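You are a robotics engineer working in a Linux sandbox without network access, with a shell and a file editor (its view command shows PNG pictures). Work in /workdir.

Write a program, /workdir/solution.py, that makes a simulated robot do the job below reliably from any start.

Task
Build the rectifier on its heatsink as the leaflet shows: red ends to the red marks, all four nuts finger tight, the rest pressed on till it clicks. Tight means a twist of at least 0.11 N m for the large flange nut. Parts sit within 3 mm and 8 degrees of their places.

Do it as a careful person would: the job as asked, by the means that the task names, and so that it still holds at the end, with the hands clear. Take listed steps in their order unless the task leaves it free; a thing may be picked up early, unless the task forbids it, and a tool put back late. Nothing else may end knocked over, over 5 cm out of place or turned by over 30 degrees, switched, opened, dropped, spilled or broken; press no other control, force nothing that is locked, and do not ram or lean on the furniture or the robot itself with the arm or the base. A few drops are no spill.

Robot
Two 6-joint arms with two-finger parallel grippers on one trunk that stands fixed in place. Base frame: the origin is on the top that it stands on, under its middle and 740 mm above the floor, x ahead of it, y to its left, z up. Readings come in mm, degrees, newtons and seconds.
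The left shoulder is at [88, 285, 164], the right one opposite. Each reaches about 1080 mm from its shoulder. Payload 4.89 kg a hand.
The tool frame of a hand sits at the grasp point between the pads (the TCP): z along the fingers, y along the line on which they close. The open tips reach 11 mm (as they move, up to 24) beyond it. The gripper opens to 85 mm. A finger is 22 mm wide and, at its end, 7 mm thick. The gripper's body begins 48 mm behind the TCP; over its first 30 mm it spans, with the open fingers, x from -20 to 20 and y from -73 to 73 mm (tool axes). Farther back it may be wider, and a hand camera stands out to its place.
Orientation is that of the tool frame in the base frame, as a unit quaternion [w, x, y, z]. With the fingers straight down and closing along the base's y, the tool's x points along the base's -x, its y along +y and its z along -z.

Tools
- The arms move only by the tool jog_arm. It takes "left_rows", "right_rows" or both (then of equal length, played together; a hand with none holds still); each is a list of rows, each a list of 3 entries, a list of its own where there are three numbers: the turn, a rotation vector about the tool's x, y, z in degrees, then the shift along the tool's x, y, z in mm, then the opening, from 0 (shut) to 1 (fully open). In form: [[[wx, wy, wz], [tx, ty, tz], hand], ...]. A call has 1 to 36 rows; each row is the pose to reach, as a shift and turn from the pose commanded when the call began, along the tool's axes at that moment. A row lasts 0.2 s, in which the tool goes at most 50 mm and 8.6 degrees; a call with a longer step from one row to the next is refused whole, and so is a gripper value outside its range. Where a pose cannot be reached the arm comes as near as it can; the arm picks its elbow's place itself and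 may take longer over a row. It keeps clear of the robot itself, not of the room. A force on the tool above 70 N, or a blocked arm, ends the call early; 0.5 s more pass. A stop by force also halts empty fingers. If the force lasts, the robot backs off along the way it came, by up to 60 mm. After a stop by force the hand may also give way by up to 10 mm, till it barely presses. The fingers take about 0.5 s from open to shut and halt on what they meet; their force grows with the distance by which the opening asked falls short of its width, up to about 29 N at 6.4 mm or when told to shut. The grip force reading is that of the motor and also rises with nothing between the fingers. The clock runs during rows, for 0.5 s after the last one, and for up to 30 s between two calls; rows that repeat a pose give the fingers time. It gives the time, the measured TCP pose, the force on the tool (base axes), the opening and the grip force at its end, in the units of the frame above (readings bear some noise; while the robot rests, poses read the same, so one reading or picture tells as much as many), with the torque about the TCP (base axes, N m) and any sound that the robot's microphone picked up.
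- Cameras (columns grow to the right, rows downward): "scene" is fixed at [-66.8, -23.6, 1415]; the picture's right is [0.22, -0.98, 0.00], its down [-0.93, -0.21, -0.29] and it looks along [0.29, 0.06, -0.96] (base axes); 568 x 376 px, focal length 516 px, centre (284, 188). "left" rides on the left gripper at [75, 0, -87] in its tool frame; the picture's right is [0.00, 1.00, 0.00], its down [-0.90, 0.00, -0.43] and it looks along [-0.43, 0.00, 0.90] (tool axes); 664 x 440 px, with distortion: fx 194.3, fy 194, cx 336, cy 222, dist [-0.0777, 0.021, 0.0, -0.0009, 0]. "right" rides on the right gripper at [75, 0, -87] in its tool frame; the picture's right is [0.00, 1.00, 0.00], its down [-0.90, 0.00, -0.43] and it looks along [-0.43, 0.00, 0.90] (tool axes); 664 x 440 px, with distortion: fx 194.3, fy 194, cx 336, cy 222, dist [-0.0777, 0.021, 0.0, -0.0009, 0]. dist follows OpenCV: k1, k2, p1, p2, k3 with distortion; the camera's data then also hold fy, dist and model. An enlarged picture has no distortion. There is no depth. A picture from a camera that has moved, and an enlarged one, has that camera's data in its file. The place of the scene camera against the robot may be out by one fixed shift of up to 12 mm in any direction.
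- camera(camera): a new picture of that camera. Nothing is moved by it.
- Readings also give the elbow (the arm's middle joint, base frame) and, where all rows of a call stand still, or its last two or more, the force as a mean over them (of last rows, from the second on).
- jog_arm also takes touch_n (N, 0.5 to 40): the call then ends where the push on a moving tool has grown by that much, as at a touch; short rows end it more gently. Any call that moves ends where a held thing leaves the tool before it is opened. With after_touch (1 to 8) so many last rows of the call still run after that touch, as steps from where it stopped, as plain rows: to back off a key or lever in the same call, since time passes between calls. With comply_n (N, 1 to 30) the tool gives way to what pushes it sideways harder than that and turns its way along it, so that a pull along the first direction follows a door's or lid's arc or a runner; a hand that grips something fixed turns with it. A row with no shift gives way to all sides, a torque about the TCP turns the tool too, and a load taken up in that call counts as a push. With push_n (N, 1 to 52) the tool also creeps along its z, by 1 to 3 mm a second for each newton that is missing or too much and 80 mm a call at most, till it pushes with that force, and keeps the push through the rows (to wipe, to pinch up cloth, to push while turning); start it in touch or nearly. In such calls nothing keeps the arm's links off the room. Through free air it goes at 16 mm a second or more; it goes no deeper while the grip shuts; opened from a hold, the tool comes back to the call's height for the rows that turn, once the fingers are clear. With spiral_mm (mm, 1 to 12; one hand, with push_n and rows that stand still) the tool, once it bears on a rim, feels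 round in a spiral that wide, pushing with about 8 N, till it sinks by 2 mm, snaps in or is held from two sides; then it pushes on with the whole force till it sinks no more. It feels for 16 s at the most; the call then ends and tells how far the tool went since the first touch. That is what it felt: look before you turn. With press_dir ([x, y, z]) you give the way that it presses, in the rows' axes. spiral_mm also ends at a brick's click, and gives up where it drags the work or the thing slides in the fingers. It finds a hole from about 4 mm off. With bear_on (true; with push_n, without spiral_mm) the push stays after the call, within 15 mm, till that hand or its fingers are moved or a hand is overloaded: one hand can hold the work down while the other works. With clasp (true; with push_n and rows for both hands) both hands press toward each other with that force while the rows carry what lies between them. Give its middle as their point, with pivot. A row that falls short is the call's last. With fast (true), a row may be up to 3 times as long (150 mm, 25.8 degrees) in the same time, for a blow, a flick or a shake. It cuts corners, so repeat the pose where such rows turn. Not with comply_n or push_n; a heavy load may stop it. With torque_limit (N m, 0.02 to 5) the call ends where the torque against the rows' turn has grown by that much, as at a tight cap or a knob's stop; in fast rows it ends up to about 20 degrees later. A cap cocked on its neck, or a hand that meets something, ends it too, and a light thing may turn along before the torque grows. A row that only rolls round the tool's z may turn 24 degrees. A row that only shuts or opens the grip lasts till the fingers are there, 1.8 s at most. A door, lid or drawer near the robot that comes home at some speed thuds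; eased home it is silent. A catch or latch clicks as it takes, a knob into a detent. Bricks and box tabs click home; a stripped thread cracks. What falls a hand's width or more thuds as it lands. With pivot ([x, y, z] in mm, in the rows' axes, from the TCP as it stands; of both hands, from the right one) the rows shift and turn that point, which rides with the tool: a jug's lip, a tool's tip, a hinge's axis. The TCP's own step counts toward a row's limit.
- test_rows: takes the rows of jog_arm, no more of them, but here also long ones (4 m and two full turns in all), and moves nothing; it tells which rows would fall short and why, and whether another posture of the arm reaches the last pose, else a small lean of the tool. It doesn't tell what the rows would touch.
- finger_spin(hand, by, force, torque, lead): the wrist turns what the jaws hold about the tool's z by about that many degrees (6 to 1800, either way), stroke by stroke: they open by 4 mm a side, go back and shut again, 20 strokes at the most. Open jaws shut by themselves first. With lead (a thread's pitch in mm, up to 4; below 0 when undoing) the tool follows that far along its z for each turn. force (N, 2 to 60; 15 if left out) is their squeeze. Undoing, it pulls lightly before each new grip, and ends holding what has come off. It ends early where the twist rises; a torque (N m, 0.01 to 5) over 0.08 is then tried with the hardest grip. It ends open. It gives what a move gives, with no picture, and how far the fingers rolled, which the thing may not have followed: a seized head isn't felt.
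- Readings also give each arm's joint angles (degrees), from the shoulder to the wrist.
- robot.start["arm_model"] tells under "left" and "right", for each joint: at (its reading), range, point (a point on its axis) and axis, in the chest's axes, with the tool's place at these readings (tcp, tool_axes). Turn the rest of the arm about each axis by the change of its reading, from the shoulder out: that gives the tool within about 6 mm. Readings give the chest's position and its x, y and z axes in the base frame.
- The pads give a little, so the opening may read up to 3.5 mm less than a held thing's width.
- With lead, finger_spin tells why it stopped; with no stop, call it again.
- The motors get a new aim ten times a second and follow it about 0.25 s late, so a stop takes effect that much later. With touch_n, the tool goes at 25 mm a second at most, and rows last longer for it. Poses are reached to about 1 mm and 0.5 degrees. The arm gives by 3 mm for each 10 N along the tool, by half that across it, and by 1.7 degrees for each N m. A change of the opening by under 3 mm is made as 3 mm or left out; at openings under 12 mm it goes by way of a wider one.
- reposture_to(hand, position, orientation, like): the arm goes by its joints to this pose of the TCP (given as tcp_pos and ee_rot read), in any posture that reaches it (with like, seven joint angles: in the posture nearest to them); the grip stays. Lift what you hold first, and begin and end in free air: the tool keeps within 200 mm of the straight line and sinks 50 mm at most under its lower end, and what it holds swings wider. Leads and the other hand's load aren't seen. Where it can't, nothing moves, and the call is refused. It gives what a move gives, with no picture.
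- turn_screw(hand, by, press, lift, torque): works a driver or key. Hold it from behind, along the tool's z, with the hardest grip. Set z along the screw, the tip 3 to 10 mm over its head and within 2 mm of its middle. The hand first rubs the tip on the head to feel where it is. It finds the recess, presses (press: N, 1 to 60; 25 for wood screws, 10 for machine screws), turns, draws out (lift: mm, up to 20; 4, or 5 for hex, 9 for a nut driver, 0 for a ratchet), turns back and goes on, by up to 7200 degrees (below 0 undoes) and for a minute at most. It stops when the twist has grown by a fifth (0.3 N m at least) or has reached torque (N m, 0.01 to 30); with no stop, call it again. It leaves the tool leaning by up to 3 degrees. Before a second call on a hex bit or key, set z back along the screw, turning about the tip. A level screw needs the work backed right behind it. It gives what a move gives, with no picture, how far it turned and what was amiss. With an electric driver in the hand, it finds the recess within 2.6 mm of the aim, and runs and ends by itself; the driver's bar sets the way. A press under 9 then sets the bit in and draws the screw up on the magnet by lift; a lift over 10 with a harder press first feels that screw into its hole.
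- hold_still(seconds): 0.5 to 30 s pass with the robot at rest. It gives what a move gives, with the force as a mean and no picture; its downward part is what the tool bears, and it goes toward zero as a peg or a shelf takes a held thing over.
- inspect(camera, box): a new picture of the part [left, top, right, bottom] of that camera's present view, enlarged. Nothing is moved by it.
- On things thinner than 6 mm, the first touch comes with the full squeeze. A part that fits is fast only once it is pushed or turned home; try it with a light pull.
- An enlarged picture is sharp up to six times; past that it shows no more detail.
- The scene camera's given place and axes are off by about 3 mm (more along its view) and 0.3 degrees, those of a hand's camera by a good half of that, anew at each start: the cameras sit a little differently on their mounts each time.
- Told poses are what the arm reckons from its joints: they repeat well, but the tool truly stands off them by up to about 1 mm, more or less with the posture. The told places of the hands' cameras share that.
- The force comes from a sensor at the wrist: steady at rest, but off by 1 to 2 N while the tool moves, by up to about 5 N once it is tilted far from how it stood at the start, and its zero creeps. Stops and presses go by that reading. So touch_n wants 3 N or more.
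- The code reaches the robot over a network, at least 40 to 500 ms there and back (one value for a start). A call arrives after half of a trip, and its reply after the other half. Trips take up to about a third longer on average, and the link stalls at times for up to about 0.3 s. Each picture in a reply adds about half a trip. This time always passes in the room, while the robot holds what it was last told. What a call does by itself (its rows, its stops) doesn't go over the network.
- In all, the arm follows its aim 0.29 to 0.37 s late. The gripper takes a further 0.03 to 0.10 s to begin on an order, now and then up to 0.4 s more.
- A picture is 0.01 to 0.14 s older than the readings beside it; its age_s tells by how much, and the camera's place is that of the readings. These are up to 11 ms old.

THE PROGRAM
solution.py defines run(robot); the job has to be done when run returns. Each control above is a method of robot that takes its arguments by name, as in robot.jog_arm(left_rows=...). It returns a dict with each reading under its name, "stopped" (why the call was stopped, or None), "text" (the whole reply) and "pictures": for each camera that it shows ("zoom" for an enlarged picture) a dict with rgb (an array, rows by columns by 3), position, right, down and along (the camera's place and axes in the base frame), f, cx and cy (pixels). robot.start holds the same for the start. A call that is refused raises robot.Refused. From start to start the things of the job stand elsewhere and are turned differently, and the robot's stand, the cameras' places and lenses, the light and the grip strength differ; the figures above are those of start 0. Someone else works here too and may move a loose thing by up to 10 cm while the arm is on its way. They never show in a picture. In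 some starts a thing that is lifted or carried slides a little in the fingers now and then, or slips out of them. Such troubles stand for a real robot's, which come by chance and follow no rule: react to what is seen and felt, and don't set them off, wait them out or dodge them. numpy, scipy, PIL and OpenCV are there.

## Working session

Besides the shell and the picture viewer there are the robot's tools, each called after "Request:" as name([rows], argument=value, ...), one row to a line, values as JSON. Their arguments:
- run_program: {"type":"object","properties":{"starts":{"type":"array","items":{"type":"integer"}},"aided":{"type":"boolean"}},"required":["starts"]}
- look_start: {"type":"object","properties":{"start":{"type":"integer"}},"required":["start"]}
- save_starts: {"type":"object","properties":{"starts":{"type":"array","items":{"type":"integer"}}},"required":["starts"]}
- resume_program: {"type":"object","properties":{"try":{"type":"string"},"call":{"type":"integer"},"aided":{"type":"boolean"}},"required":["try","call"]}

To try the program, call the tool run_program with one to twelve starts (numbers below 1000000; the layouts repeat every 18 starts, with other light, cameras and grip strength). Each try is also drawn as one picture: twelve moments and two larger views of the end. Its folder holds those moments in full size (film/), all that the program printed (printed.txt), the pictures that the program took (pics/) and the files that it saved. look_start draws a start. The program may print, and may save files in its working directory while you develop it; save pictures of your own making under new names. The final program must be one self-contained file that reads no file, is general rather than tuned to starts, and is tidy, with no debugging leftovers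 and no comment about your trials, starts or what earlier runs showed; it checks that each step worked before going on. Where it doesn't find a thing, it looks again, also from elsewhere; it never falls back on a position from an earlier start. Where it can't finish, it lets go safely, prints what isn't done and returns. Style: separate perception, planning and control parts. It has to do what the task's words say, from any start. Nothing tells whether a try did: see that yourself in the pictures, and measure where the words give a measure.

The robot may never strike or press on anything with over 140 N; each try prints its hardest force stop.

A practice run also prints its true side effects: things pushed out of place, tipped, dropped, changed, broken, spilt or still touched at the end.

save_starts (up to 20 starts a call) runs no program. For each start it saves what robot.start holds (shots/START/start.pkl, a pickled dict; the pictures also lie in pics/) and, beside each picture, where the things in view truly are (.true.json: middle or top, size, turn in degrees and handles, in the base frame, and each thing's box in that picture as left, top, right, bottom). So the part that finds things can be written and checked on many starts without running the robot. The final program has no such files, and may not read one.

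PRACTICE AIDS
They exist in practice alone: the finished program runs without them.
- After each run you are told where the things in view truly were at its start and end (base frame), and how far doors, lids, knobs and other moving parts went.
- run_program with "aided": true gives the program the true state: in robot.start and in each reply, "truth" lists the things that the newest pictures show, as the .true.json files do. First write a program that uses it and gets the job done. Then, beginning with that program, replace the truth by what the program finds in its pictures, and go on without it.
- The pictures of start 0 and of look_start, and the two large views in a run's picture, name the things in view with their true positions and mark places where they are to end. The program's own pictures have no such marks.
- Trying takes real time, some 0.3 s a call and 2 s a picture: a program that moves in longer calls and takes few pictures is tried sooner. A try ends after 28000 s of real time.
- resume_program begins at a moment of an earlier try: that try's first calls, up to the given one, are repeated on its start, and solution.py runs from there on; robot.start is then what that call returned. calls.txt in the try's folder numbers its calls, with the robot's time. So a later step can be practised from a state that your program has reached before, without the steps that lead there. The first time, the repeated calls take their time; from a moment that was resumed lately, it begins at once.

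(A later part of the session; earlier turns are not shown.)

```bash
cd /workdir && ls && wc -l src/*.py dev/*.py && cat src/00_head.py src/10_shapes.py src/12_parts.py
```

```text
dev
pics
runs
shots
solution.py
src
start0
v
    70 src/00_head.py
   130 src/10_shapes.py
   157 src/12_parts.py
   137 src/20_view.py
    83 src/22_fit.py
    65 src/24_plan.py
   249 src/26_find.py
   109 src/30_kinematics.py
    97 src/32_space.py
   125 src/40_control.py
    77 dev/base.py
     7 dev/build.py
    26 dev/c1.py
    31 dev/c2.py
    27 dev/e1.py
    25 dev/e2.py
    13 dev/e3.py
    21 dev/e4.py
    13 dev/e5.py
   140 dev/exp.py
   106 dev/lib.py
    15 dev/ml.py
    13 dev/mont.py
    26 dev/t1.py
     8 dev/t2.py
    32 dev/t3.py
    21 dev/t4.py
    27 dev/t5.py
    12 dev/t6.py
    11 dev/t7.py
    16 dev/t8.py
    20 dev/truth.py
  1909 total
"""Builds the welder's rectifier on its heatsink, in the order of the leaflet.

Lengths are in mm, angles in degrees, poses are 4 x 4 matrices in the base frame.
The file has five parts: shapes, perception, planning, control and the job itself.
"""
import copy
import functools
import itertools
import math

import cv2
import numpy as np
from scipy.spatial import ConvexHull
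from scipy.spatial.transform import Rotation

X, Y, Z = np.eye(3)


def unit(v):
    v = np.asarray(v, float)
    return v / np.linalg.norm(v, axis=-1, keepdims=True)


def turn(vector):
    """Rotation matrix of a rotation vector in degrees."""
    return Rotation.from_rotvec(np.asarray(vector, float), degrees=True).as_matrix()


def turn_vector(matrix):
    return Rotation.from_matrix(matrix[:3, :3]).as_rotvec(degrees=True)


def pose(position=(0, 0, 0), rotation=None):
    result = np.eye(4)
    result[:3, 3] = position
    if rotation is not None:
        result[:3, :3] = rotation
    return result


def inverse(frame):
    return pose(-frame[:3, :3].T @ frame[:3, 3], frame[:3, :3].T)


def apply(frame, points):
    return np.asarray(points, float) @ frame[:3, :3].T + frame[:3, 3]


def shifted(frame, offset):
    return pose(frame[:3, 3] + offset, frame[:3, :3])


def angle_between(a, b):
    return math.degrees(math.acos(np.clip(unit(a) @ unit(b), -1, 1)))


def wrap(angle, period=360.0):
    return (angle + period / 2) % period - period / 2


def heading(vector):
    return math.degrees(math.atan2(vector[1], vector[0]))


def gap(a, b):
    """Distance and angle between two poses."""
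    return (np.linalg.norm(a[:3, 3] - b[:3, 3]),
            np.linalg.norm(turn_vector(a[:3, :3].T @ b[:3, :3])))


# ======================================================================================
# Shapes: the parts as convex solids, flat marks and holes
# ======================================================================================

class Solid:
    """A convex solid of one colour, with its faces and edges."""

    def __init__(self, points, colour, drawn=True):
        self.points, self.colour, self.drawn = np.asarray(points, float), colour, drawn
        planes = []
        for plane in ConvexHull(self.points).equations:
            if not any(np.abs(plane - known).max() < 1e-4 for known in planes):
                planes.append(plane)
        self.planes = np.array(planes)
        self.faces, sides = [], {}
        for number, plane in enumerate(self.planes):
            corners = np.flatnonzero(np.abs(self.points @ plane[:3] + plane[3]) < 1e-3)
            spokes = self.points[corners] - self.points[corners].mean(0)
            across = np.cross(plane[:3], spokes[0])
            corners = corners[np.argsort(np.arctan2(spokes @ across, spokes @ spokes[0]))]
            self.faces.append(corners)
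            for a, b in zip(corners, np.roll(corners, -1)):
                sides.setdefault((min(a, b), max(a, b)), []).append(number)
        self.edges = [(a, b, *pair) for (a, b), pair in sides.items() if len(pair) == 2]

    def hides(self, points, eye):
        """Which of the points lie behind this solid, seen from the eye."""
        depth = points @ self.planes[:, :3].T + self.planes[:, 3] + 0.04
        slope = (self.planes[:, :3] @ eye + self.planes[:, 3] + 0.04) - depth
        crossing = -depth / np.where(np.abs(slope) < 1e-9, 1e-9, slope)
        enter = np.where(slope < 0, crossing, 0).max(1)
        leave = np.where(slope >= 0, crossing, 1).min(1)
        return enter < leave


class Mark:
    """A convex outline on a face that looks up (or down); with a depth, the rim of a hole."""

    def __init__(self, outline, z, colour=None, depth=0.0, facing=1):
        self.points = np.c_[outline, np.full(len(outline), float(z))]
        self.colour, self.depth, self.normal = colour, depth, facing * Z

    def shows(self, points, eye):
        """Which points at the bottom of the hole are seen through its mouth."""
        share = (self.points[0, 2] - points[:, 2]) / (eye[2] - points[:, 2])
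        through = points[:, :2] + share[:, None] * (eye[:2] - points[:, :2])
        corner = self.points[:, :2]
        side = np.roll(corner, -1, 0) - corner
        inward = unit(np.c_[-side[:, 1], side[:, 0]])
        return (through @ inward.T - (corner * inward).sum(1)).min(1) > 0.15


def block(xs, ys, zs, colour, bevel=0.0, drawn=True):
    middle = np.array([np.mean(xs), np.mean(ys), np.mean(zs)])
    half = np.abs([xs[1] - xs[0], ys[1] - ys[0], zs[1] - zs[0]]) / 2
    signs = np.array(list(itertools.product((-1, 1), repeat=3)))
    halves = [half - bevel * (1 - axis) for axis in np.eye(3)] if bevel else [half]
    return Solid(np.vstack([middle + signs * h for h in halves]), colour, drawn)


def circle(radius, x=0.0, y=0.0, sides=24):
    angles = np.arange(sides) * 2 * np.pi / sides
    return np.c_[x + radius * np.cos(angles), y + radius * np.sin(angles)]


def oblong(width, length, x=0.0, y=0.0):
    return np.array([[-1, -1], [1, -1], [1, 1], [-1, 1]]) * [width / 2, length / 2] + [x, y]


def turned(profile, colour, x=0.0, y=0.0, sides=24):
    """A solid of revolution from (radius, height) pairs."""
    return Solid(np.vstack([np.c_[circle(r, x, y, sides), np.full(sides, z)]
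                            for r, z in profile]), colour)


class Shape:
    """Solids and marks in one frame, with points sampled along all their edges."""

    def __init__(self, solids, marks=(), spacing=1.5):
        self.solids, self.marks = list(solids), list(marks)
        corners, edges = [], []
        for solid in self.solids:
            first = len(corners)
            corners.extend(solid.points)
            if solid.drawn:
                edges += [(first + a, first + b, solid.planes[f, :3], solid.planes[g, :3], -1)
                          for a, b, f, g in solid.edges]
        for number, mark in enumerate(self.marks):
            for sunk in {0.0, mark.depth}:
                first, count = len(corners), len(mark.points)
                corners.extend(mark.points - sunk * mark.normal)
                edges += [(first + k, first + (k + 1) % count, mark.normal, mark.normal,
                           number if sunk else -1) for k in range(count)]
        self.corners = np.array(corners)
        samples = []
        for a, b, *rest in edges:
            count = max(1, round(np.linalg.norm(self.corners[a] - self.corners[b]) / spacing))
            samples += [(a, b, (k + 0.5) / count, *rest) for k in range(count)]
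        self.start, self.end, self.share, self.left, self.right, self.hole = (
            np.array(column) for column in zip(*samples))
        run = self.corners[self.end] - self.corners[self.start]
        self.points = self.corners[self.start] + self.share[:, None] * run
        self.tangents = unit(run)
        self.sharp = ((self.left * self.right).sum(1) < 0.9) | np.all(self.left == self.right, 1)
        self.hull = self.corners[ConvexHull(self.corners).vertices]
        self.low, self.high = self.hull.min(0), self.hull.max(0)
        self.middle = (self.low + self.high) / 2
        self.radius = np.linalg.norm(self.hull - self.middle, axis=1).max()

    def hides(self, points, eye):
        hidden = np.zeros(len(points), bool)
        for solid in self.solids:
            hidden |= solid.hides(points, eye)
        return hidden

    def visible(self, eye):
        """Numbers of the edge samples that can be seen from the eye (in the shape's frame)."""
        sight = unit(eye - self.points)
        left, right = (self.left * sight).sum(1) > 0.02, (self.right * sight).sum(1) > 0.02
        seen = np.flatnonzero(np.where(self.sharp, left | right, left ^ right)
                              & (np.abs((self.tangents * sight).sum(1)) < 0.97))
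        tested = self.points[seen]
        clear = np.ones(len(seen), bool)
        for number in set(self.hole[seen]) - {-1}:
            inside, mark = self.hole[seen] == number, self.marks[number]
            clear[inside] = mark.shows(tested[inside], eye)
            tested[inside] += mark.depth * mark.normal
        return seen[clear & ~self.hides(tested, eye)]


def module_shape():
    solids = [block((-17, 17), (-47, 47), (0, 5), None),
              block((-17, 17), (-33, 33), (3, 25), "black", 2.0),
              block((-17.1, 17.1), (-33.4, -30.6), (12, 24.2), "red", 0.6)]
    holes = []
    for side in (-1, 1):
        solids += [block((-10.9, 10.9), (side * 11.1, side * 28.9), (25, 25.8), "brass"),
                   turned([(4, 25.8), (4, 34.6), (3.05, 36.5)], "brass", 0, side * 20, 16)]
        holes.append(Mark(circle(2.85, 0, side * 41, 16), 5, depth=5))
    return Shape(solids, holes, 2.0)


def link_shape(sleeve):
    tab = [(67 + x * thick, y * wide, z) for x in (-1, 1) for y in (-1, 1)
           for thick, wide, z in ((1.5, 10, 18), (1.5, 10, 40.3), (0.3, 8.6, 42.3))]
    return Shape([block((-70, 45), (-10, 10), (0, 3), "copper"),
                  block((45, 63.5), (-10.4, 10.4), (0, 3.2), sleeve),
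                  block((63.5, 70.5), (-12, 12), (0, 18), sleeve, 1.0),
                  Solid(tab, "copper")],
                 [Mark(circle(4.55, x, 0, 20), 3, "hole", depth=3) for x in LINK_HOLES], 2.0)


def capacitor_shape():
    foot = [(x * (7 - cut), y * (15.5 - cut), z) for x in (-1, 1) for y in (-1, 1)
            for cut, z in ((1.0, 0), (0, 1.3), (0, 9))]
    return Shape([Solid(foot, "yellow"), block((-7, 7), (-15.5, 15.5), (7, 25.8), "yellow", 2.0)],
                 spacing=1.2)


def switch_shape():
    return Shape([turned([(7.2, 0), (8, 1.2), (8, 6.8)], None),
                  turned([(8, 6.8), (8, 17.8), (7, 19)], "white"),
                  turned([(2.55, 19), (2.55, 19.3)], "red", sides=16)], spacing=1.2)


def nut_shape():
    return Shape([turned([(8.8, 0), (8.8, 1.1), (6.4, 2.4)], "steel"),
                  turned([(7.52, 1.5), (7.52, 11)], "steel", sides=6)],
                 [Mark(circle(4.15, sides=16), 11, "hole"),
                  Mark(circle(4.15, sides=16), 0, "hole", facing=-1)], 1.0)


def boot_shape():
    return Shape([block((-6, 6), (-13.8, 13.8), (0, 24.5), "red"),
                  block((-6, 6), (-13.9, 13.9), (24.5, 27.5), "red", 0.8)], spacing=1.2)


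def sensor_shape():
    clips = [block((-6, 6), (side * 13.5, side * 17.5), (15, 17), "white") for side in (-1, 1)]
    return Shape([block((-11, 11), (-19, 19), (0, 15), "blue")] + clips,
                 [Mark(oblong(3.6, 20.6), 15, "hole")], 1.2)


def heatsink_shape():
    """In its frame z = 0 is the top face, and the red marks lie toward -y."""
    solids = [block((-99.1, 99.1), (-64.1, 64.1), (-4, 0), None),
              block((-88.55, -67.45), (-55.05, -16.95), (0, 8), None),
              block((66, 90), (23, 47), (0, 6), None)]
    marks = [Mark(oblong(14.4, 31.4, -78, -36), 8, depth=8), Mark(circle(8.2, 78, 35), 6, depth=6)]
    for x in (-36, 36):
        marks += [Mark(oblong(24, 8, x, -57), 0.05, "red"), Mark(oblong(31, 70, x), 0.05)]
        solids += [turned([(2.6, 0), (2.6, 8), (1.05, 11)], None, x, y, 8) for y in (-41, 41)]
    return Shape(solids, marks, 2.5)


def rest_shape():
    return Shape([block((-51, -39), (-50, 50), (0, 14), "wood"),
                  block((39, 51), (-50, 50), (0, 14), "wood"),
                  block((-39, 39), (-12, 12), (0, 4), "wood")], spacing=3.0)


def tip_reach(width):
    """How far the finger tips reach beyond the TCP at an opening."""
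    return 25.0 - 57.15 * (1 - math.sqrt(1 - ((width / 2 - 5.6) / 57.15) ** 2))


def pads_shape(width):
    """The two finger pads at an opening, in the tool's frame."""
    tip, inner = tip_reach(width), width / 2 + 0.1
    outline = ((11, tip - 37.3), (11, tip - 3.4), (8.4, tip))
    return Shape([Solid([(k * x, side * (inner + y), z) for x, z in outline for k in (-1, 1)
                         for y in layer], None)
                  for side in (-1, 1) for layer in ((0, 1.56), (1.56, 6.6))], spacing=1.2)


@functools.lru_cache(maxsize=None)
def hand_shape(width):
    """The whole gripper with its camera at an opening, in the tool's frame."""
    tip, inner = tip_reach(width), width / 2
    solids = [block((-20, 20), (-42, 42), (-105, -48), None),
              block((-56, 38), (-38, 38), (-150, -82), None),
              block((38, 98), (-21, 21), (-126, -84), None)]
    for side in (-1, 1):
        linkage = ((12, inner, tip - 38), (12, inner + 16, tip - 38), (13, inner + 32, tip - 43),
                   (19.5, 63 + width / 8, tip - 92), (19.5, 7, -80), (19.5, inner, tip - 48))
        solids += [block((-11, 11), (side * inner, side * (inner + 6.7)), (tip - 38, tip), None),
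                   block((-8, 8), (side * (inner + 6), side * (inner + 13.5)), (tip - 38, tip - 6), None),
                   Solid([(k * x, side * y, z) for x, y, z in linkage for k in (-1, 1)], None)]
    return Shape(solids, spacing=5.0)


class Grip:
    """Where a part can be pinched: the point between the finger tips, the line of closing
    and the width there. A grip that is `fitting` also suits putting the part in its place."""

    def __init__(self, point, axis, width, fitting=True):
        self.point, self.axis = np.array(point, float), unit(axis)
        self.width, self.fitting = width, fitting


class Kind:
    """A kind of part, found by a patch of its `colour` of some least area. `period` is the turn
    about its z after which it looks the same (0: any), `ups` are the directions in its frame
    that can point up when it lies on the bench."""

    def __init__(self, name, shape, colour, least_area, period, grips=(), ups=(Z,), count=1):
        self.name, self.shape, self.colour, self.least_area = name, shape, colour, least_area
        self.period, self.grips, self.ups, self.count = period, grips, ups, count


LINK_HOLES = (-54.0, 18.0)
LINK_GRIPS = (Grip((67, 0, 20), X, 3.0), Grip((-12, 0, 0.7), Y, 20.0, fitting=False))
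LINK_UPS = (Z, unit((0.018, 1, 0)), unit((0.018, -1, 0)), unit((0.28, 0, -1)))
BOX_UPS = (Z, X, Y, -Z)

MODULE = Kind("diode module", module_shape(), "black", 250, 360,
              (Grip((0, 0, 7), X, 34.0), Grip((0, 18, 7), X, 34.0, False),
               Grip((0, -18, 7), X, 34.0, False), Grip((0, 0, 12), Y, 66.4, False)),
              (Z, X, -X, -Z), count=2)
CAPACITOR = Kind("snubber capacitor", capacitor_shape(), "yellow", 120, 180,
                 (Grip((0, 0, 11), Y, 31.0), Grip((0, 0, 11), X, 14.0)), BOX_UPS)
SWITCH = Kind("thermal switch", switch_shape(), "white", 50, 0,
              [Grip((0, 0, 8.5), turn(Z * angle) @ X, 16.0) for angle in range(0, 180, 30)],
              (Z, X, -Z))
BLACK_LINK = Kind("black sleeved link", link_shape("black"), "copper", 200, 360, LINK_GRIPS, LINK_UPS)
RED_LINK = Kind("red sleeved link", link_shape("red"), "copper", 200, 360, LINK_GRIPS, LINK_UPS)
NUT = Kind("large flange nut", nut_shape(), "steel", 40, 60,
           [Grip((0, 0, 3.2), turn(Z * angle) @ X, 13.0) for angle in (30, 90, 150)],
           (Z, unit((0, 1, -0.23)), -Z), count=4)
BOOT = Kind("terminal boot", boot_shape(), "red", 120, 180,
            (Grip((0, 0, 8), X, 12.0), Grip((0, 0, 8), Y, 27.6)), BOX_UPS)
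SENSOR = Kind("current sensor", sensor_shape(), "blue", 120, 180,
              (Grip((0, 0, 2.5), X, 22.0), Grip((0, 0, 2.5), Y, 38.0)), BOX_UPS)
LINK_REST = Kind("link rest", rest_shape(), "wood", 500, 180)
KINDS = (BLACK_LINK, RED_LINK, MODULE, LINK_REST, CAPACITOR, SENSOR, BOOT, SWITCH, NUT)

HEATSINK = heatsink_shape()
HEATSINK_TOP = 46.0
HEATSINK_BODY = Shape([block((-106, 106), (-75, 75), (-HEATSINK_TOP, -22), None),
                       block((-100, 100), (-65, 65), (-22, 0), None)] + HEATSINK.solids[1:],
                      spacing=6.0)
LEAFLET_WIDTH = 420.0
LEAFLET = Shape([Solid([(x * LEAFLET_WIDTH / 2, y, z) for x in (-1, 1)
                        for y, z in ((0, 0), (153, 265), (193, 0))], None)], spacing=50.0)
PAD_TOP, LINK_THICKNESS, COLLAR_TOP, STUD_TOP, PITCH = 25.8, 3.0, 18.0, 36.5, 1.25
```

```bash
cd /workdir && cat src/20_view.py src/22_fit.py src/24_plan.py
```

```text
# ======================================================================================
# Perception: pictures, colours and the fitting of shapes
# ======================================================================================

class View:
    """One picture and its camera. `mount` corrects the told place of the camera."""

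    def __init__(self, picture, mount=None, tool=None, opening=None):
        self.rgb = np.ascontiguousarray(picture["rgb"])
        self.height, self.width = self.rgb.shape[:2]
        axes = np.array([picture["right"], picture["down"], picture["along"]], float).T
        self.told = pose(picture["position"], Rotation.from_matrix(axes).as_matrix())
        self.mount = np.eye(4) if mount is None else mount
        self.focal = np.array([picture["f"], picture.get("fy", picture["f"])], float)
        self.centre = np.array([picture["cx"], picture["cy"]], float) - 0.5
        self.distortion = picture.get("dist")
        self.tool, self.opening = tool, opening
        self.smooth = cv2.GaussianBlur(self.rgb.astype(np.float32), (0, 0), 0.8)

    @property
    def camera(self):
        return self.told @ self.mount

    @property
    def eye(self):
        return self.camera[:3, 3]

    def project(self, points):
        local = apply(inverse(self.camera), points)
        flat = local[..., :2] / np.maximum(local[..., 2:], 1.0)
        if self.distortion is not None:
            flat = distort(flat, self.distortion)
        return flat * self.focal + self.centre

    def ray(self, pixels):
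        flat = (np.asarray(pixels, float) - self.centre) / self.focal
        if self.distortion is not None:
            seen = flat.copy()
            for _ in range(12):
                flat = flat + 0.7 * (seen - distort(flat, self.distortion))
        return np.concatenate([flat, np.ones_like(flat[..., :1])], -1) @ self.camera[:3, :3].T

    def on_level(self, pixels, z):
        """The points at height z that show at these pixels."""
        ray = self.ray(pixels)
        return self.eye + ray * (z - self.eye[2]) / np.minimum(ray[..., 2:], -1e-6)

    def contains(self, pixels, margin=0):
        return ((pixels >= margin) & (pixels <= np.array([self.width, self.height]) - 1 - margin)).all(-1)

    def scale(self, point):
        """Pixels per mm at a point."""
        return self.focal[0] / max(apply(inverse(self.camera), point)[2], 1.0)


def distort(flat, coefficients):
    k1, k2, p1, p2, k3 = coefficients
    x, y = flat[..., 0], flat[..., 1]
    r2 = np.minimum(x * x + y * y, 9.0)
    gain = 1 + r2 * (k1 + r2 * (k2 + r2 * k3))
    return np.stack([x * gain + 2 * p1 * x * y + p2 * (r2 + 2 * x * x),
                     y * gain + p1 * (r2 + 2 * y * y) + 2 * p2 * x * y], -1)


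def lookup(image, pixels):
    """Bilinear values of an image at pixels of shape (rows, columns, 2)."""
    return cv2.remap(image, pixels.astype(np.float32), None, cv2.INTER_LINEAR,
                     borderMode=cv2.BORDER_REPLICATE)


class EdgeMatch:
    """The edges of a shape at a pose, paired with the nearest edges of one picture."""

    def __init__(self, view, shape, where, reach, covers=()):
        self.view = view
        index = shape.visible(apply(inverse(where), view.eye))
        points = apply(where, shape.points[index])
        pixels = view.project(points)
        keep = view.contains(pixels, 3)
        for cover, cover_pose in covers:
            back = inverse(cover_pose)
            keep[keep] = ~cover.hides(apply(back, points[keep]), apply(back, view.eye))
        self.index, self.points, pixels = index[keep], points[keep], pixels[keep]
        self.count = len(self.index)
        self.offset = self.strength = np.zeros(0)
        self.normals = self.targets = np.zeros((0, 2))
        if not self.count:
            return
        ahead = view.project(self.points + 0.2 * shape.tangents[self.index] @ where[:3, :3].T)
        along = unit(ahead - pixels)
        self.normals = np.c_[-along[:, 1], along[:, 0]]
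        self.offset, self.strength = self._search(pixels, along, reach)
        self.targets = pixels + self.offset[:, None] * self.normals

    def _search(self, pixels, along, reach):
        steps = np.arange(-math.ceil(reach) - 2, math.ceil(reach) + 3)
        line = pixels[:, None] + steps[:, None] * self.normals[:, None]
        profile = np.mean([lookup(self.view.smooth, line + k * along[:, None])
                           for k in (-2, 0, 2)], 0)
        slope = np.linalg.norm(profile[:, 2:] - profile[:, :-2], axis=2)
        level = profile.mean(2)
        before, peak, after = slope[:, :-2], slope[:, 1:-1], slope[:, 2:]
        contrast = peak / (level[:, 2:-2] + 40.0)
        steps = steps[2:-2]
        merit = (np.sqrt(np.minimum(contrast, 0.25)) * ((peak >= before) & (peak > after))
                 * (contrast > 0.03) * np.exp(-0.5 * (steps / (0.6 * reach + 0.5)) ** 2))
        rows, best = np.arange(len(pixels)), merit.argmax(1)
        before, peak, after = before[rows, best], peak[rows, best], after[rows, best]
        fine = 0.5 * (after - before) / np.maximum(2 * peak - before - after, 1e-6)
        strength = np.clip(contrast[rows, best] / 0.15, 0, 1) * (merit[rows, best] > 0)
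        return steps[best] + np.clip(fine, -0.5, 0.5), strength

    def weights(self, reach):
        return self.strength * np.clip(1 - (self.offset / (1.2 * reach)) ** 2, 0, 1) ** 2

    def gradients(self):
        """How each pixel moves along its normal as its point moves in the camera's frame."""
        local = apply(inverse(self.view.camera), self.points)
        depth = local[:, 2:]
        sideways = self.normals * self.view.focal / depth
        return local, np.c_[sideways, -(sideways * local[:, :2] / depth).sum(1)]

    def pose_jacobian(self, pivot):
        push = self.gradients()[1] @ self.view.camera[:3, :3].T
        return np.c_[push, np.radians(np.cross(self.points - pivot, push))]

    def mount_jacobian(self):
        local, push = self.gradients()
        return -np.c_[push, np.radians(np.cross(local, push))]


def nudged(where, step, pivot):
    """A pose shifted by step[:3] and turned by step[3:] about the pivot."""
    rotation = turn(step[3:])
    return pose(pivot + step[:3] + rotation @ (where[:3, 3] - pivot), rotation @ where[:3, :3])


EDGE_WEIGHT = 0.15
FINE_REACHES = (8, 6, 4, 3, 2, 2)


class Fit:
    """A fitted pose, with the share of the shape's visible edges that the pictures bear out."""

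    def __init__(self, where, matches, covariance):
        self.pose, self.covariance = where, covariance
        self.count = sum(match.count for match in matches)
        good = sum(((np.abs(m.offset) < 1.2) & (m.strength > 0.2)).sum() for m in matches)
        self.share = good / max(self.count, 1)


def spread(shifts, turns, axes=np.eye(3)):
    """Information matrix of a pose known to within these shifts and turns along the axes."""
    both = np.kron(np.eye(2), axes)
    return both @ np.diag(1 / np.square(np.r_[shifts, turns])) @ both.T


def fit_pose(views, shape, start, information, reaches=FINE_REACHES, covers=None, prior=None):
    """Moves a shape till its edges lie on those of the pictures. `information` tells how well
    `prior` (or the start) is known; `covers` gives for a view what may hide the shape."""
    where, prior = start, start if prior is None else prior
    for reach in (*reaches, None):
        matches = [EdgeMatch(view, shape, where, reach or 2, covers(view) if covers else ())
                   for view in views]
        pivot = apply(where, shape.middle)
        error = np.r_[pivot - apply(prior, shape.middle), turn_vector(where[:3, :3] @ prior[:3, :3].T)]
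        normal, pull = information.copy(), -information @ error
        for match in matches:
            if match.count:
                jacobian = match.pose_jacobian(pivot)
                weights = match.weights(reach or 2) * EDGE_WEIGHT / max(1, (reach or 2) / 3) ** 2
                normal += jacobian.T @ (jacobian * weights[:, None])
                pull += jacobian.T @ (weights * match.offset)
        if reach is None:
            return Fit(where, matches, np.linalg.inv(normal))
        where = nudged(where, np.linalg.solve(normal, pull), pivot)


def fit_mount(pad_views, views, shape, where):
    """Finds how the camera truly sits on its hand, from pictures of the hand's own pads and of
    one fixed shape from several sides. Gives the mount, the shape's pose and the worst share."""
    mount, start = np.eye(4), where
    pads = [pads_shape(view.opening) for view in pad_views]
    known = np.diag(1 / np.square([2.5] * 3 + [0.2] * 3 + [10, 10, 1.0, 0.15, 0.15, 3]))
    for reach in (24, 18, 12, 9, 6, 4, 3, 2, 2):
        normal = known.copy()
        pull = -known @ np.r_[mount[:3, 3], turn_vector(mount), where[:3, 3] - start[:3, 3],
                              turn_vector(where[:3, :3] @ start[:3, :3].T)]
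        shares = []
        for view, own in itertools.zip_longest([*pad_views, *views], pads):
            view.mount = mount
            match = (EdgeMatch(view, own, view.tool, reach) if own else
                     EdgeMatch(view, shape, where, reach, hand_cover(view)))
            if not match.count:
                continue
            moves = np.zeros((match.count, 6)) if own else match.pose_jacobian(where[:3, 3])
            jacobian = np.c_[match.mount_jacobian(), moves]
            weights = match.weights(reach) * EDGE_WEIGHT / max(1, reach / 3) ** 2
            normal += jacobian.T @ (jacobian * weights[:, None])
            pull += jacobian.T @ (weights * match.offset)
            shares.append(Fit(where, [match], None).share)
        step = np.linalg.solve(normal, pull)
        mount = mount @ pose(step[:3], turn(step[3:6]))
        where = nudged(where, step[6:], where[:3, 3])
    return mount, where, shares


def hand_cover(view):
    """The gripper that carries a view's camera, as something that hides what lies behind."""
    if view.tool is None:
        return []
    return [(fingers_shape(round(view.opening)), view.tool)]


@functools.lru_cache(maxsize=None)
def fingers_shape(width):
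    solids = hand_shape(width).solids
    return Shape(solids[:1] + solids[3:], spacing=50.0)


class PlanView(View):
    """Pictures taken from one place, joined into one that looks straight down on a part of the
    bench. The first picture takes in all the others and sets their brightness."""

    def __init__(self, views, low, high, pixel_size):
        first = views[0]
        columns, rows = np.ceil((np.asarray(high) - low) / pixel_size).astype(int)
        super().__init__({"rgb": np.zeros((rows, columns, 3), np.float32), "position": first.eye,
                          "right": X, "down": -Y, "along": -Z, "f": first.eye[2] / pixel_size,
                          "cx": (first.eye[0] - low[0]) / pixel_size,
                          "cy": (high[1] - first.eye[1]) / pixel_size},
                         tool=first.tool, opening=first.opening)
        self.pixel_size = pixel_size
        coarse = self.on_level(8.0 * pixel_grid(columns // 8 + 2, rows // 8 + 2), 0.0)
        fine = pixel_grid(columns, rows) / 8
        total = np.zeros((rows, columns), np.float32)
        for view in views:
            pixels = lookup(view.project(coarse).astype(np.float32), fine)
            colours = lookup(view.rgb.astype(np.float32), pixels)
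            inside = np.minimum(pixels, np.float32([view.width - 1, view.height - 1]) - pixels)
            weight = np.clip(np.minimum(inside[..., 0], inside[..., 1]) / 12, 0, 1)
            samples = colours[::6, ::6]
            if view is first:
                reference, weight = samples, weight * 1e-3
            else:
                usable = ((weight[::6, ::6] > 0) & (np.minimum(samples, reference).min(2) > 35)
                          & (np.maximum(samples, reference).max(2) < 240))
                if usable.any():
                    colours = colours * np.median(reference[usable] / samples[usable], 0)
            self.rgb += colours * weight[..., None]
            total += weight
        self.rgb /= np.maximum(total, 1e-9)[..., None]
        self.smooth = cv2.GaussianBlur(self.rgb, (0, 0), 0.8)
        self.seen = total > 0


def pixel_grid(columns, rows):
    return np.dstack(np.meshgrid(np.arange(columns, dtype=np.float32), np.arange(rows, dtype=np.float32)))


def fill(image, pixels, value):
    """Paints the convex outline of some pixels."""
    corners = cv2.convexHull(np.round(np.clip(pixels, -2e4, 2e4) * 8).astype(np.int32))
    cv2.fillConvexPoly(image, corners, value, shift=3)


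def bench_colour(rgb, usable):
    """The colour of the bare bench at every pixel, shadows and all."""
    small = cv2.resize(rgb, None, fx=0.125, fy=0.125, interpolation=cv2.INTER_AREA)
    usable = cv2.resize(usable.astype(np.float32), small.shape[1::-1], interpolation=cv2.INTER_AREA) > 0.9
    logs = np.log(small + 4)
    tint = logs - logs.mean(2, keepdims=True)
    usable &= (np.abs(tint).max(2) < 0.25) & (small.min(2) > 25) & (small.max(2) < 250)
    if not usable.any():
        return np.full_like(rgb, 128)
    samples = np.c_[tint[usable] / 0.025, logs[usable].mean(1) / 0.25]
    tried = samples[::len(samples) // 60 + 1]
    centre = tried[np.argmax((np.linalg.norm(tried[:, None] - samples, axis=2) < 1).sum(1))]
    usable &= np.linalg.norm(tint / 0.025 - centre[:3], axis=2) < 2.6
    field = np.broadcast_to(np.median(logs[usable], 0), logs.shape)
    for blur, tolerance in ((14, 0.7), (6, 0.3), (3, 0.14)):
        weight = (usable & (np.abs((logs - field).mean(2)) < tolerance)).astype(np.float32)
        field = field + (cv2.GaussianBlur((logs - field) * weight[..., None], (0, 0), blur)
                         / (cv2.GaussianBlur(weight, (0, 0), blur)[..., None] + 0.02))
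    return cv2.resize(np.exp(field) - 4, rgb.shape[1::-1], interpolation=cv2.INTER_LINEAR)
```

```bash
cd /workdir && cat src/26_find.py
```

```text
def ramp(value, zero, one):
    return np.clip((value - zero) / (one - zero), 0, 1)


def colour_maps(rgb, bench):
    """For each colour of the parts, how well every pixel agrees with it (0 to 1)."""
    red, green, blue = cv2.split(np.log((rgb + 4) / (bench + 4)).astype(np.float32))
    light = np.maximum(np.maximum(red, green), blue)
    tint, hue = cv2.cartToPolar(red - green, blue - green, angleInDegrees=True)

    def hued(middle, width, least):
        return ramp(np.abs(wrap(hue - middle)), width + 3, width - 3) * ramp(tint, 0.6 * least, 1.2 * least)

    pale = ramp(tint, 0.24, 0.14)
    maps = {"red": hued(5, 24, 0.28), "yellow": hued(-90, 13, 0.5), "blue": hued(140, 28, 0.34),
            "wood": hued(-63, 12, 0.22), "white": pale * ramp(light, 0.12, 0.3),
            "black": ramp(tint, 0.4, 0.25) * ramp(light, -0.2, -0.55),
            "thing": ramp(np.hypot(tint / 0.06, light / 0.2), 0.7, 1.3)}
    glare = 0.5 * ramp(light, 0.35, 0.55)
    maps["copper"] = np.maximum(hued(-38, 16, 0.26), glare * (1 - maps["red"]))
    maps["brass"] = np.maximum(hued(-66, 14, 0.18), glare)
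    maps["steel"] = np.maximum(hued(145, 35, 0.085) * ramp(tint, 0.55, 0.4), 0.8 * maps["white"])
    maps["hole"] = np.maximum(ramp(light, -0.15, -0.45), 0.4 * maps["steel"])
    return maps


class Thing:
    """A part of some kind at a pose. `quality` tells how well the pictures bore it out."""

    def __init__(self, kind, where, quality=1.0):
        self.kind, self.pose, self.quality = kind, where, quality

    @property
    def middle(self):
        return apply(self.pose, self.kind.shape.middle)

    @property
    def hull(self):
        return apply(self.pose, self.kind.shape.hull)


def resting(kind, up, yaw, spot):
    """The pose of a part that lies with one direction up, its middle straight over a spot."""
    axis = np.cross(up, Z)
    tip_over = turn((unit(axis) if axis.any() else X) * angle_between(up, Z))
    rotation = turn(Z * yaw) @ tip_over
    middle = rotation @ kind.shape.middle
    return pose(spot - [middle[0], middle[1], (kind.shape.hull @ rotation[2]).min()], rotation)


def stencils(shape, where, project, size):
    """How a shape looks from above: a mask for each of its colours, and one for all of it."""
    patches = [(apply(where, solid.points), solid.colour) for solid in shape.solids]
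    patches.sort(key=lambda patch: round(patch[0][:, 2].mean()))
    patches += [(apply(where, mark.points), mark.colour) for mark in shape.marks
                if mark.colour and where[2, :3] @ mark.normal > 0.7]
    colours = list({colour for _, colour in patches})
    labels = np.zeros(size, np.uint8)
    for points, colour in patches:
        fill(labels, project(points), 1 + colours.index(colour))
    return {colour: labels == 1 + k for k, colour in enumerate(colours) if colour}, labels > 0


class Finder:
    """Finds the parts in a plan view. `free` is where they are still looked for."""

    def __init__(self, plan, spheres):
        self.plan = plan
        hidden = (~plan.seen).astype(np.uint8)
        for *centre, radius in spheres[spheres[:, 2] + spheres[:, 3] < plan.eye[2] - 30]:
            sight = unit(centre - plan.eye)
            across = unit(np.cross(sight, Y))
            rim = circle(radius, sides=12) @ np.array([across, np.cross(sight, across)])
            fill(hidden, plan.project(centre + rim), 1)
        for shape, where in hand_cover(plan):
            for solid in shape.solids:
                fill(hidden, plan.project(apply(where, solid.points)), 1)
        self.open = hidden == 0
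        self.free = self.open.copy()
        self.maps = colour_maps(plan.smooth, bench_colour(plan.smooth, self.open))

    def block_out(self, shape, where, margin=2.0):
        mask = np.zeros(self.free.shape, np.uint8)
        for solid in shape.solids:
            fill(mask, self.plan.project(apply(where, solid.points)), 1)
        size = 2 * round(margin / self.plan.pixel_size) + 1
        self.free &= cv2.dilate(mask, np.ones((size, size), np.uint8)) == 0

    def keep_to(self, outline):
        mask = np.zeros(self.free.shape, np.uint8)
        fill(mask, self.plan.project(outline), 1)
        self.free &= mask > 0

    def shows(self, points, mask=None):
        """Which of the points lie in the part of the picture that is open to view."""
        pixels = self.plan.project(points)
        mask = self.open if mask is None else mask
        inside = self.plan.contains(pixels) & (points[..., 2] < self.plan.eye[2])
        column, row = np.where(inside[..., None], pixels, 0).round().astype(int).transpose(-1, *range(pixels.ndim - 1))
        return inside & mask[row, column]

    def blobs(self, colour, usable):
        """Areas (mm^2), middles, half sizes and masks of the patches of a colour, largest first."""
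        mask = ((self.maps[colour] > 0.55) & usable).astype(np.uint8)
        mask = cv2.morphologyEx(mask, cv2.MORPH_CLOSE, np.ones((3, 3), np.uint8))
        _, labels, stats, _ = cv2.connectedComponentsWithStats(mask)
        for k in 1 + np.argsort(-stats[1:, 4]):
            yield (stats[k, 4] * self.plan.pixel_size ** 2, stats[k, :2] + stats[k, 2:4] // 2,
                   stats[k, 2:4].max() / 2, lambda k=k: labels == k)

    def heatsink(self):
        """The heatsink's fit, by its two red marks, or None."""
        marks = [self.plan.on_level(middle, HEATSINK_TOP) for area, middle, *_
                 in self.blobs("red", self.open) if 110 < area < 420]
        fits = []
        for a, b in itertools.permutations(marks, 2):
            if abs(np.linalg.norm(b - a) - 72) < 6:
                start = pose((a + b) / 2, turn(Z * heading(b - a))) @ pose((0, 57, 0))
                fits.append(fit_pose([self.plan], HEATSINK, start, spread((4, 4, 0.5), (0.1, 0.1, 3)),
                                     covers=hand_cover))
        best = max(fits, key=lambda fit: fit.share, default=None)
        return best if best and best.share > 0.45 and best.count > 200 else None

    def parts(self, level=0.0):
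        """All the parts that lie at about a level."""
        found = []
        for colour, kinds in itertools.groupby(KINDS, lambda kind: kind.colour):
            kinds, untried = list(kinds), np.ones_like(self.free)
            for _ in range(14):
                area, middle, half, mask = next(self.blobs(colour, self.free & untried), (0, 0, 0, 0))
                if area < kinds[0].least_area:
                    break
                thing = self._identify(kinds, middle, half, level)
                if thing:
                    found.append(thing)
                    self.block_out(thing.kind.shape, thing.pose)
                else:
                    untried &= ~mask()
        return found

    def _evidence(self, colour, middle, half):
        """A cut-out round a pixel: 1 for the colour, -1 against it, 0 where that isn't known."""
        cut = [cv2.remap(image, pixel_grid(2 * half, 2 * half) + np.float32(middle - half), None,
                         cv2.INTER_NEAREST) for image in (self.maps[colour], self.free.view(np.uint8))]
        return (2 * cut[0] - 1) * cut[1]

    def _identify(self, kinds, middle, half, level):
        radius = kinds[0].shape.radius / self.plan.pixel_size
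        if half > 3 * radius:
            return None
        things = [self.refine(kind, where) for kind, where in self._guesses(kinds, middle, half, level)]
        best = max(things, key=lambda thing: thing.quality + 0.06 * (thing.pose[2, 2] > 0.9))
        return best if best.quality > 0.5 else None

    def _guesses(self, kinds, middle, half, level):
        """The few resting poses that explain the colours round a pixel best."""
        radius = kinds[0].shape.radius / self.plan.pixel_size
        step = max(1, round(radius / 22))
        size = round(1.25 * radius / step) + 3
        play = round(min(half, radius) * 0.6 / step) + 3
        reach = size + play

        @functools.lru_cache(maxsize=None)
        def evidence(colour):
            return cv2.resize(self._evidence(colour, middle, reach * step), (2 * reach, 2 * reach),
                              interpolation=cv2.INTER_AREA)

        guesses = []
        for kind in kinds:
            for up in kind.ups:
                height = level + apply(resting(kind, up, 0, np.zeros(3)), kind.shape.middle)[2]
                spot = np.r_[self.plan.on_level(middle, height)[:2], level]
                span = (kind.period or 1) if abs(up[2]) > 0.99 else 360
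                for yaw in np.arange(0, span, min(15, 400 / kind.shape.radius)):
                    masks, whole = stencils(kind.shape, resting(kind, up, yaw, spot),
                                            lambda p: (self.plan.project(p) - middle + 0.5) / step + size - 0.5,
                                            (2 * size, 2 * size))
                    masks = {colour: mask.astype(np.float32) for colour, mask in masks.items()}
                    score = sum(cv2.matchTemplate(evidence(colour), mask, cv2.TM_CCORR)
                                for colour, mask in masks.items())
                    _, gain, _, corner = cv2.minMaxLoc(score)
                    pixel = middle + (np.array(corner) - play) * step
                    spot_there = np.r_[self.plan.on_level(pixel, height)[:2], level]
                    guesses.append((gain, kind, tuple(up), yaw, spot_there))
        guesses.sort(key=lambda guess: -guess[0])
        chosen = []
        for gain, kind, up, yaw, spot in guesses:
            period = (kind.period or 1) if abs(up[2]) > 0.99 else 360
            if (gain >= guesses[0][0] - 0.3 * abs(guesses[0][0]) and len(chosen) < 6
                    and not any(kind is k and up == u and abs(wrap(yaw - y, period)) < 25
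                                for k, u, y, _ in chosen)):
                chosen.append((kind, up, yaw, spot))
        return [(kind, resting(kind, np.array(up), yaw, spot)) for kind, up, yaw, spot in chosen]

    def refine(self, kind, start):
        """The part fitted near a pose: lying flat, or else propped on something."""
        reach = min(12.0, max(4.0, kind.shape.radius / 9 / self.plan.pixel_size))
        reaches = (reach, 0.7 * reach, *FINE_REACHES[2:])
        flat = fit_pose([self.plan], kind.shape, start, spread((4, 4, 0.3), (0.3, 0.3, 8)), reaches, hand_cover)
        fits = [(flat.share, flat)]
        if kind.shape.radius > 40:
            free = fit_pose([self.plan], kind.shape, flat.pose, spread((8, 8, 8), (8, 8, 8)), reaches, hand_cover)
            fits.append((free.share - 0.06, free))
        share, fit = max(fits, key=lambda pair: pair[0])
        return Thing(kind, fit.pose, math.sqrt(max(share, 0) * self.agreement(kind, fit.pose)))

    def agreement(self, kind, where):
        """How well the colours on and round a part agree with a pose of it (0 to 1)."""
        middle = self.plan.project(apply(where, kind.shape.middle)).round()
        half = round(1.4 * kind.shape.radius / self.plan.pixel_size) + 8
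        masks, whole = stencils(kind.shape, where, lambda p: self.plan.project(p) - middle + half,
                                (2 * half, 2 * half))
        evidence = {colour: self._evidence(colour, middle, half) for colour in {*masks, kind.colour}}
        known = evidence[kind.colour] != 0
        if not whole.any() or known[whole].mean() < 0.6:
            return 0.0
        shares = [(mask.sum() ** 0.5, 0.5 + 0.5 * evidence[colour][mask].mean())
                  for colour, mask in masks.items() if mask.any()]
        inside = sum(weight * share for weight, share in shares) / sum(weight for weight, _ in shares)
        distance = cv2.distanceTransform((~whole).view(np.uint8), cv2.DIST_L2, 3) * self.plan.pixel_size
        around = np.maximum(evidence[kind.colour][(distance > 1.5) & (distance < 5)], 0).mean()
        return float(np.clip(inside - 1.2 * around, 0, 1))


class LeafletFinder:
    """Gathers, picture by picture, where the lower edge of the leaflet behind the heatsink runs."""

    def __init__(self, heatsink):
        self.frames = [heatsink @ pose((0, distance, -HEATSINK_TOP), turn(Z * yaw))
                       for yaw in range(-9, 10) for distance in range(140, 270, 3)]
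        self.along = np.arange(-380, 381, 5.0)
        self.votes = np.zeros((len(self.frames), len(self.along)))

    def add(self, finder):
        line = self.along[:, None] * X
        sides = []
        for offsets in ((3, 7, 14), (-3, -7, -14)):
            points = [np.array([apply(frame, line + Y * offset) for frame in self.frames]) for offset in offsets]
            sides.append((np.mean([lookup(finder.maps["thing"], finder.plan.project(p)) for p in points], 0),
                          finder.shows(points[-1])))
        (behind, open_behind), (before, open_before) = sides
        self.votes += (behind - before - 0.35) * open_behind * open_before

    def best(self):
        """The pose of the middle of that edge, or None while too little of it was seen."""
        sums = cv2.boxFilter(self.votes, -1, (round(LEAFLET_WIDTH / 5) + 1, 1), normalize=False,
                             borderType=cv2.BORDER_CONSTANT) - np.abs(self.along) / 1000
        row, column = np.unravel_index(sums.argmax(), sums.shape)
        return self.frames[row] @ pose(self.along[column] * X) if sums.max() > 8 else None
```

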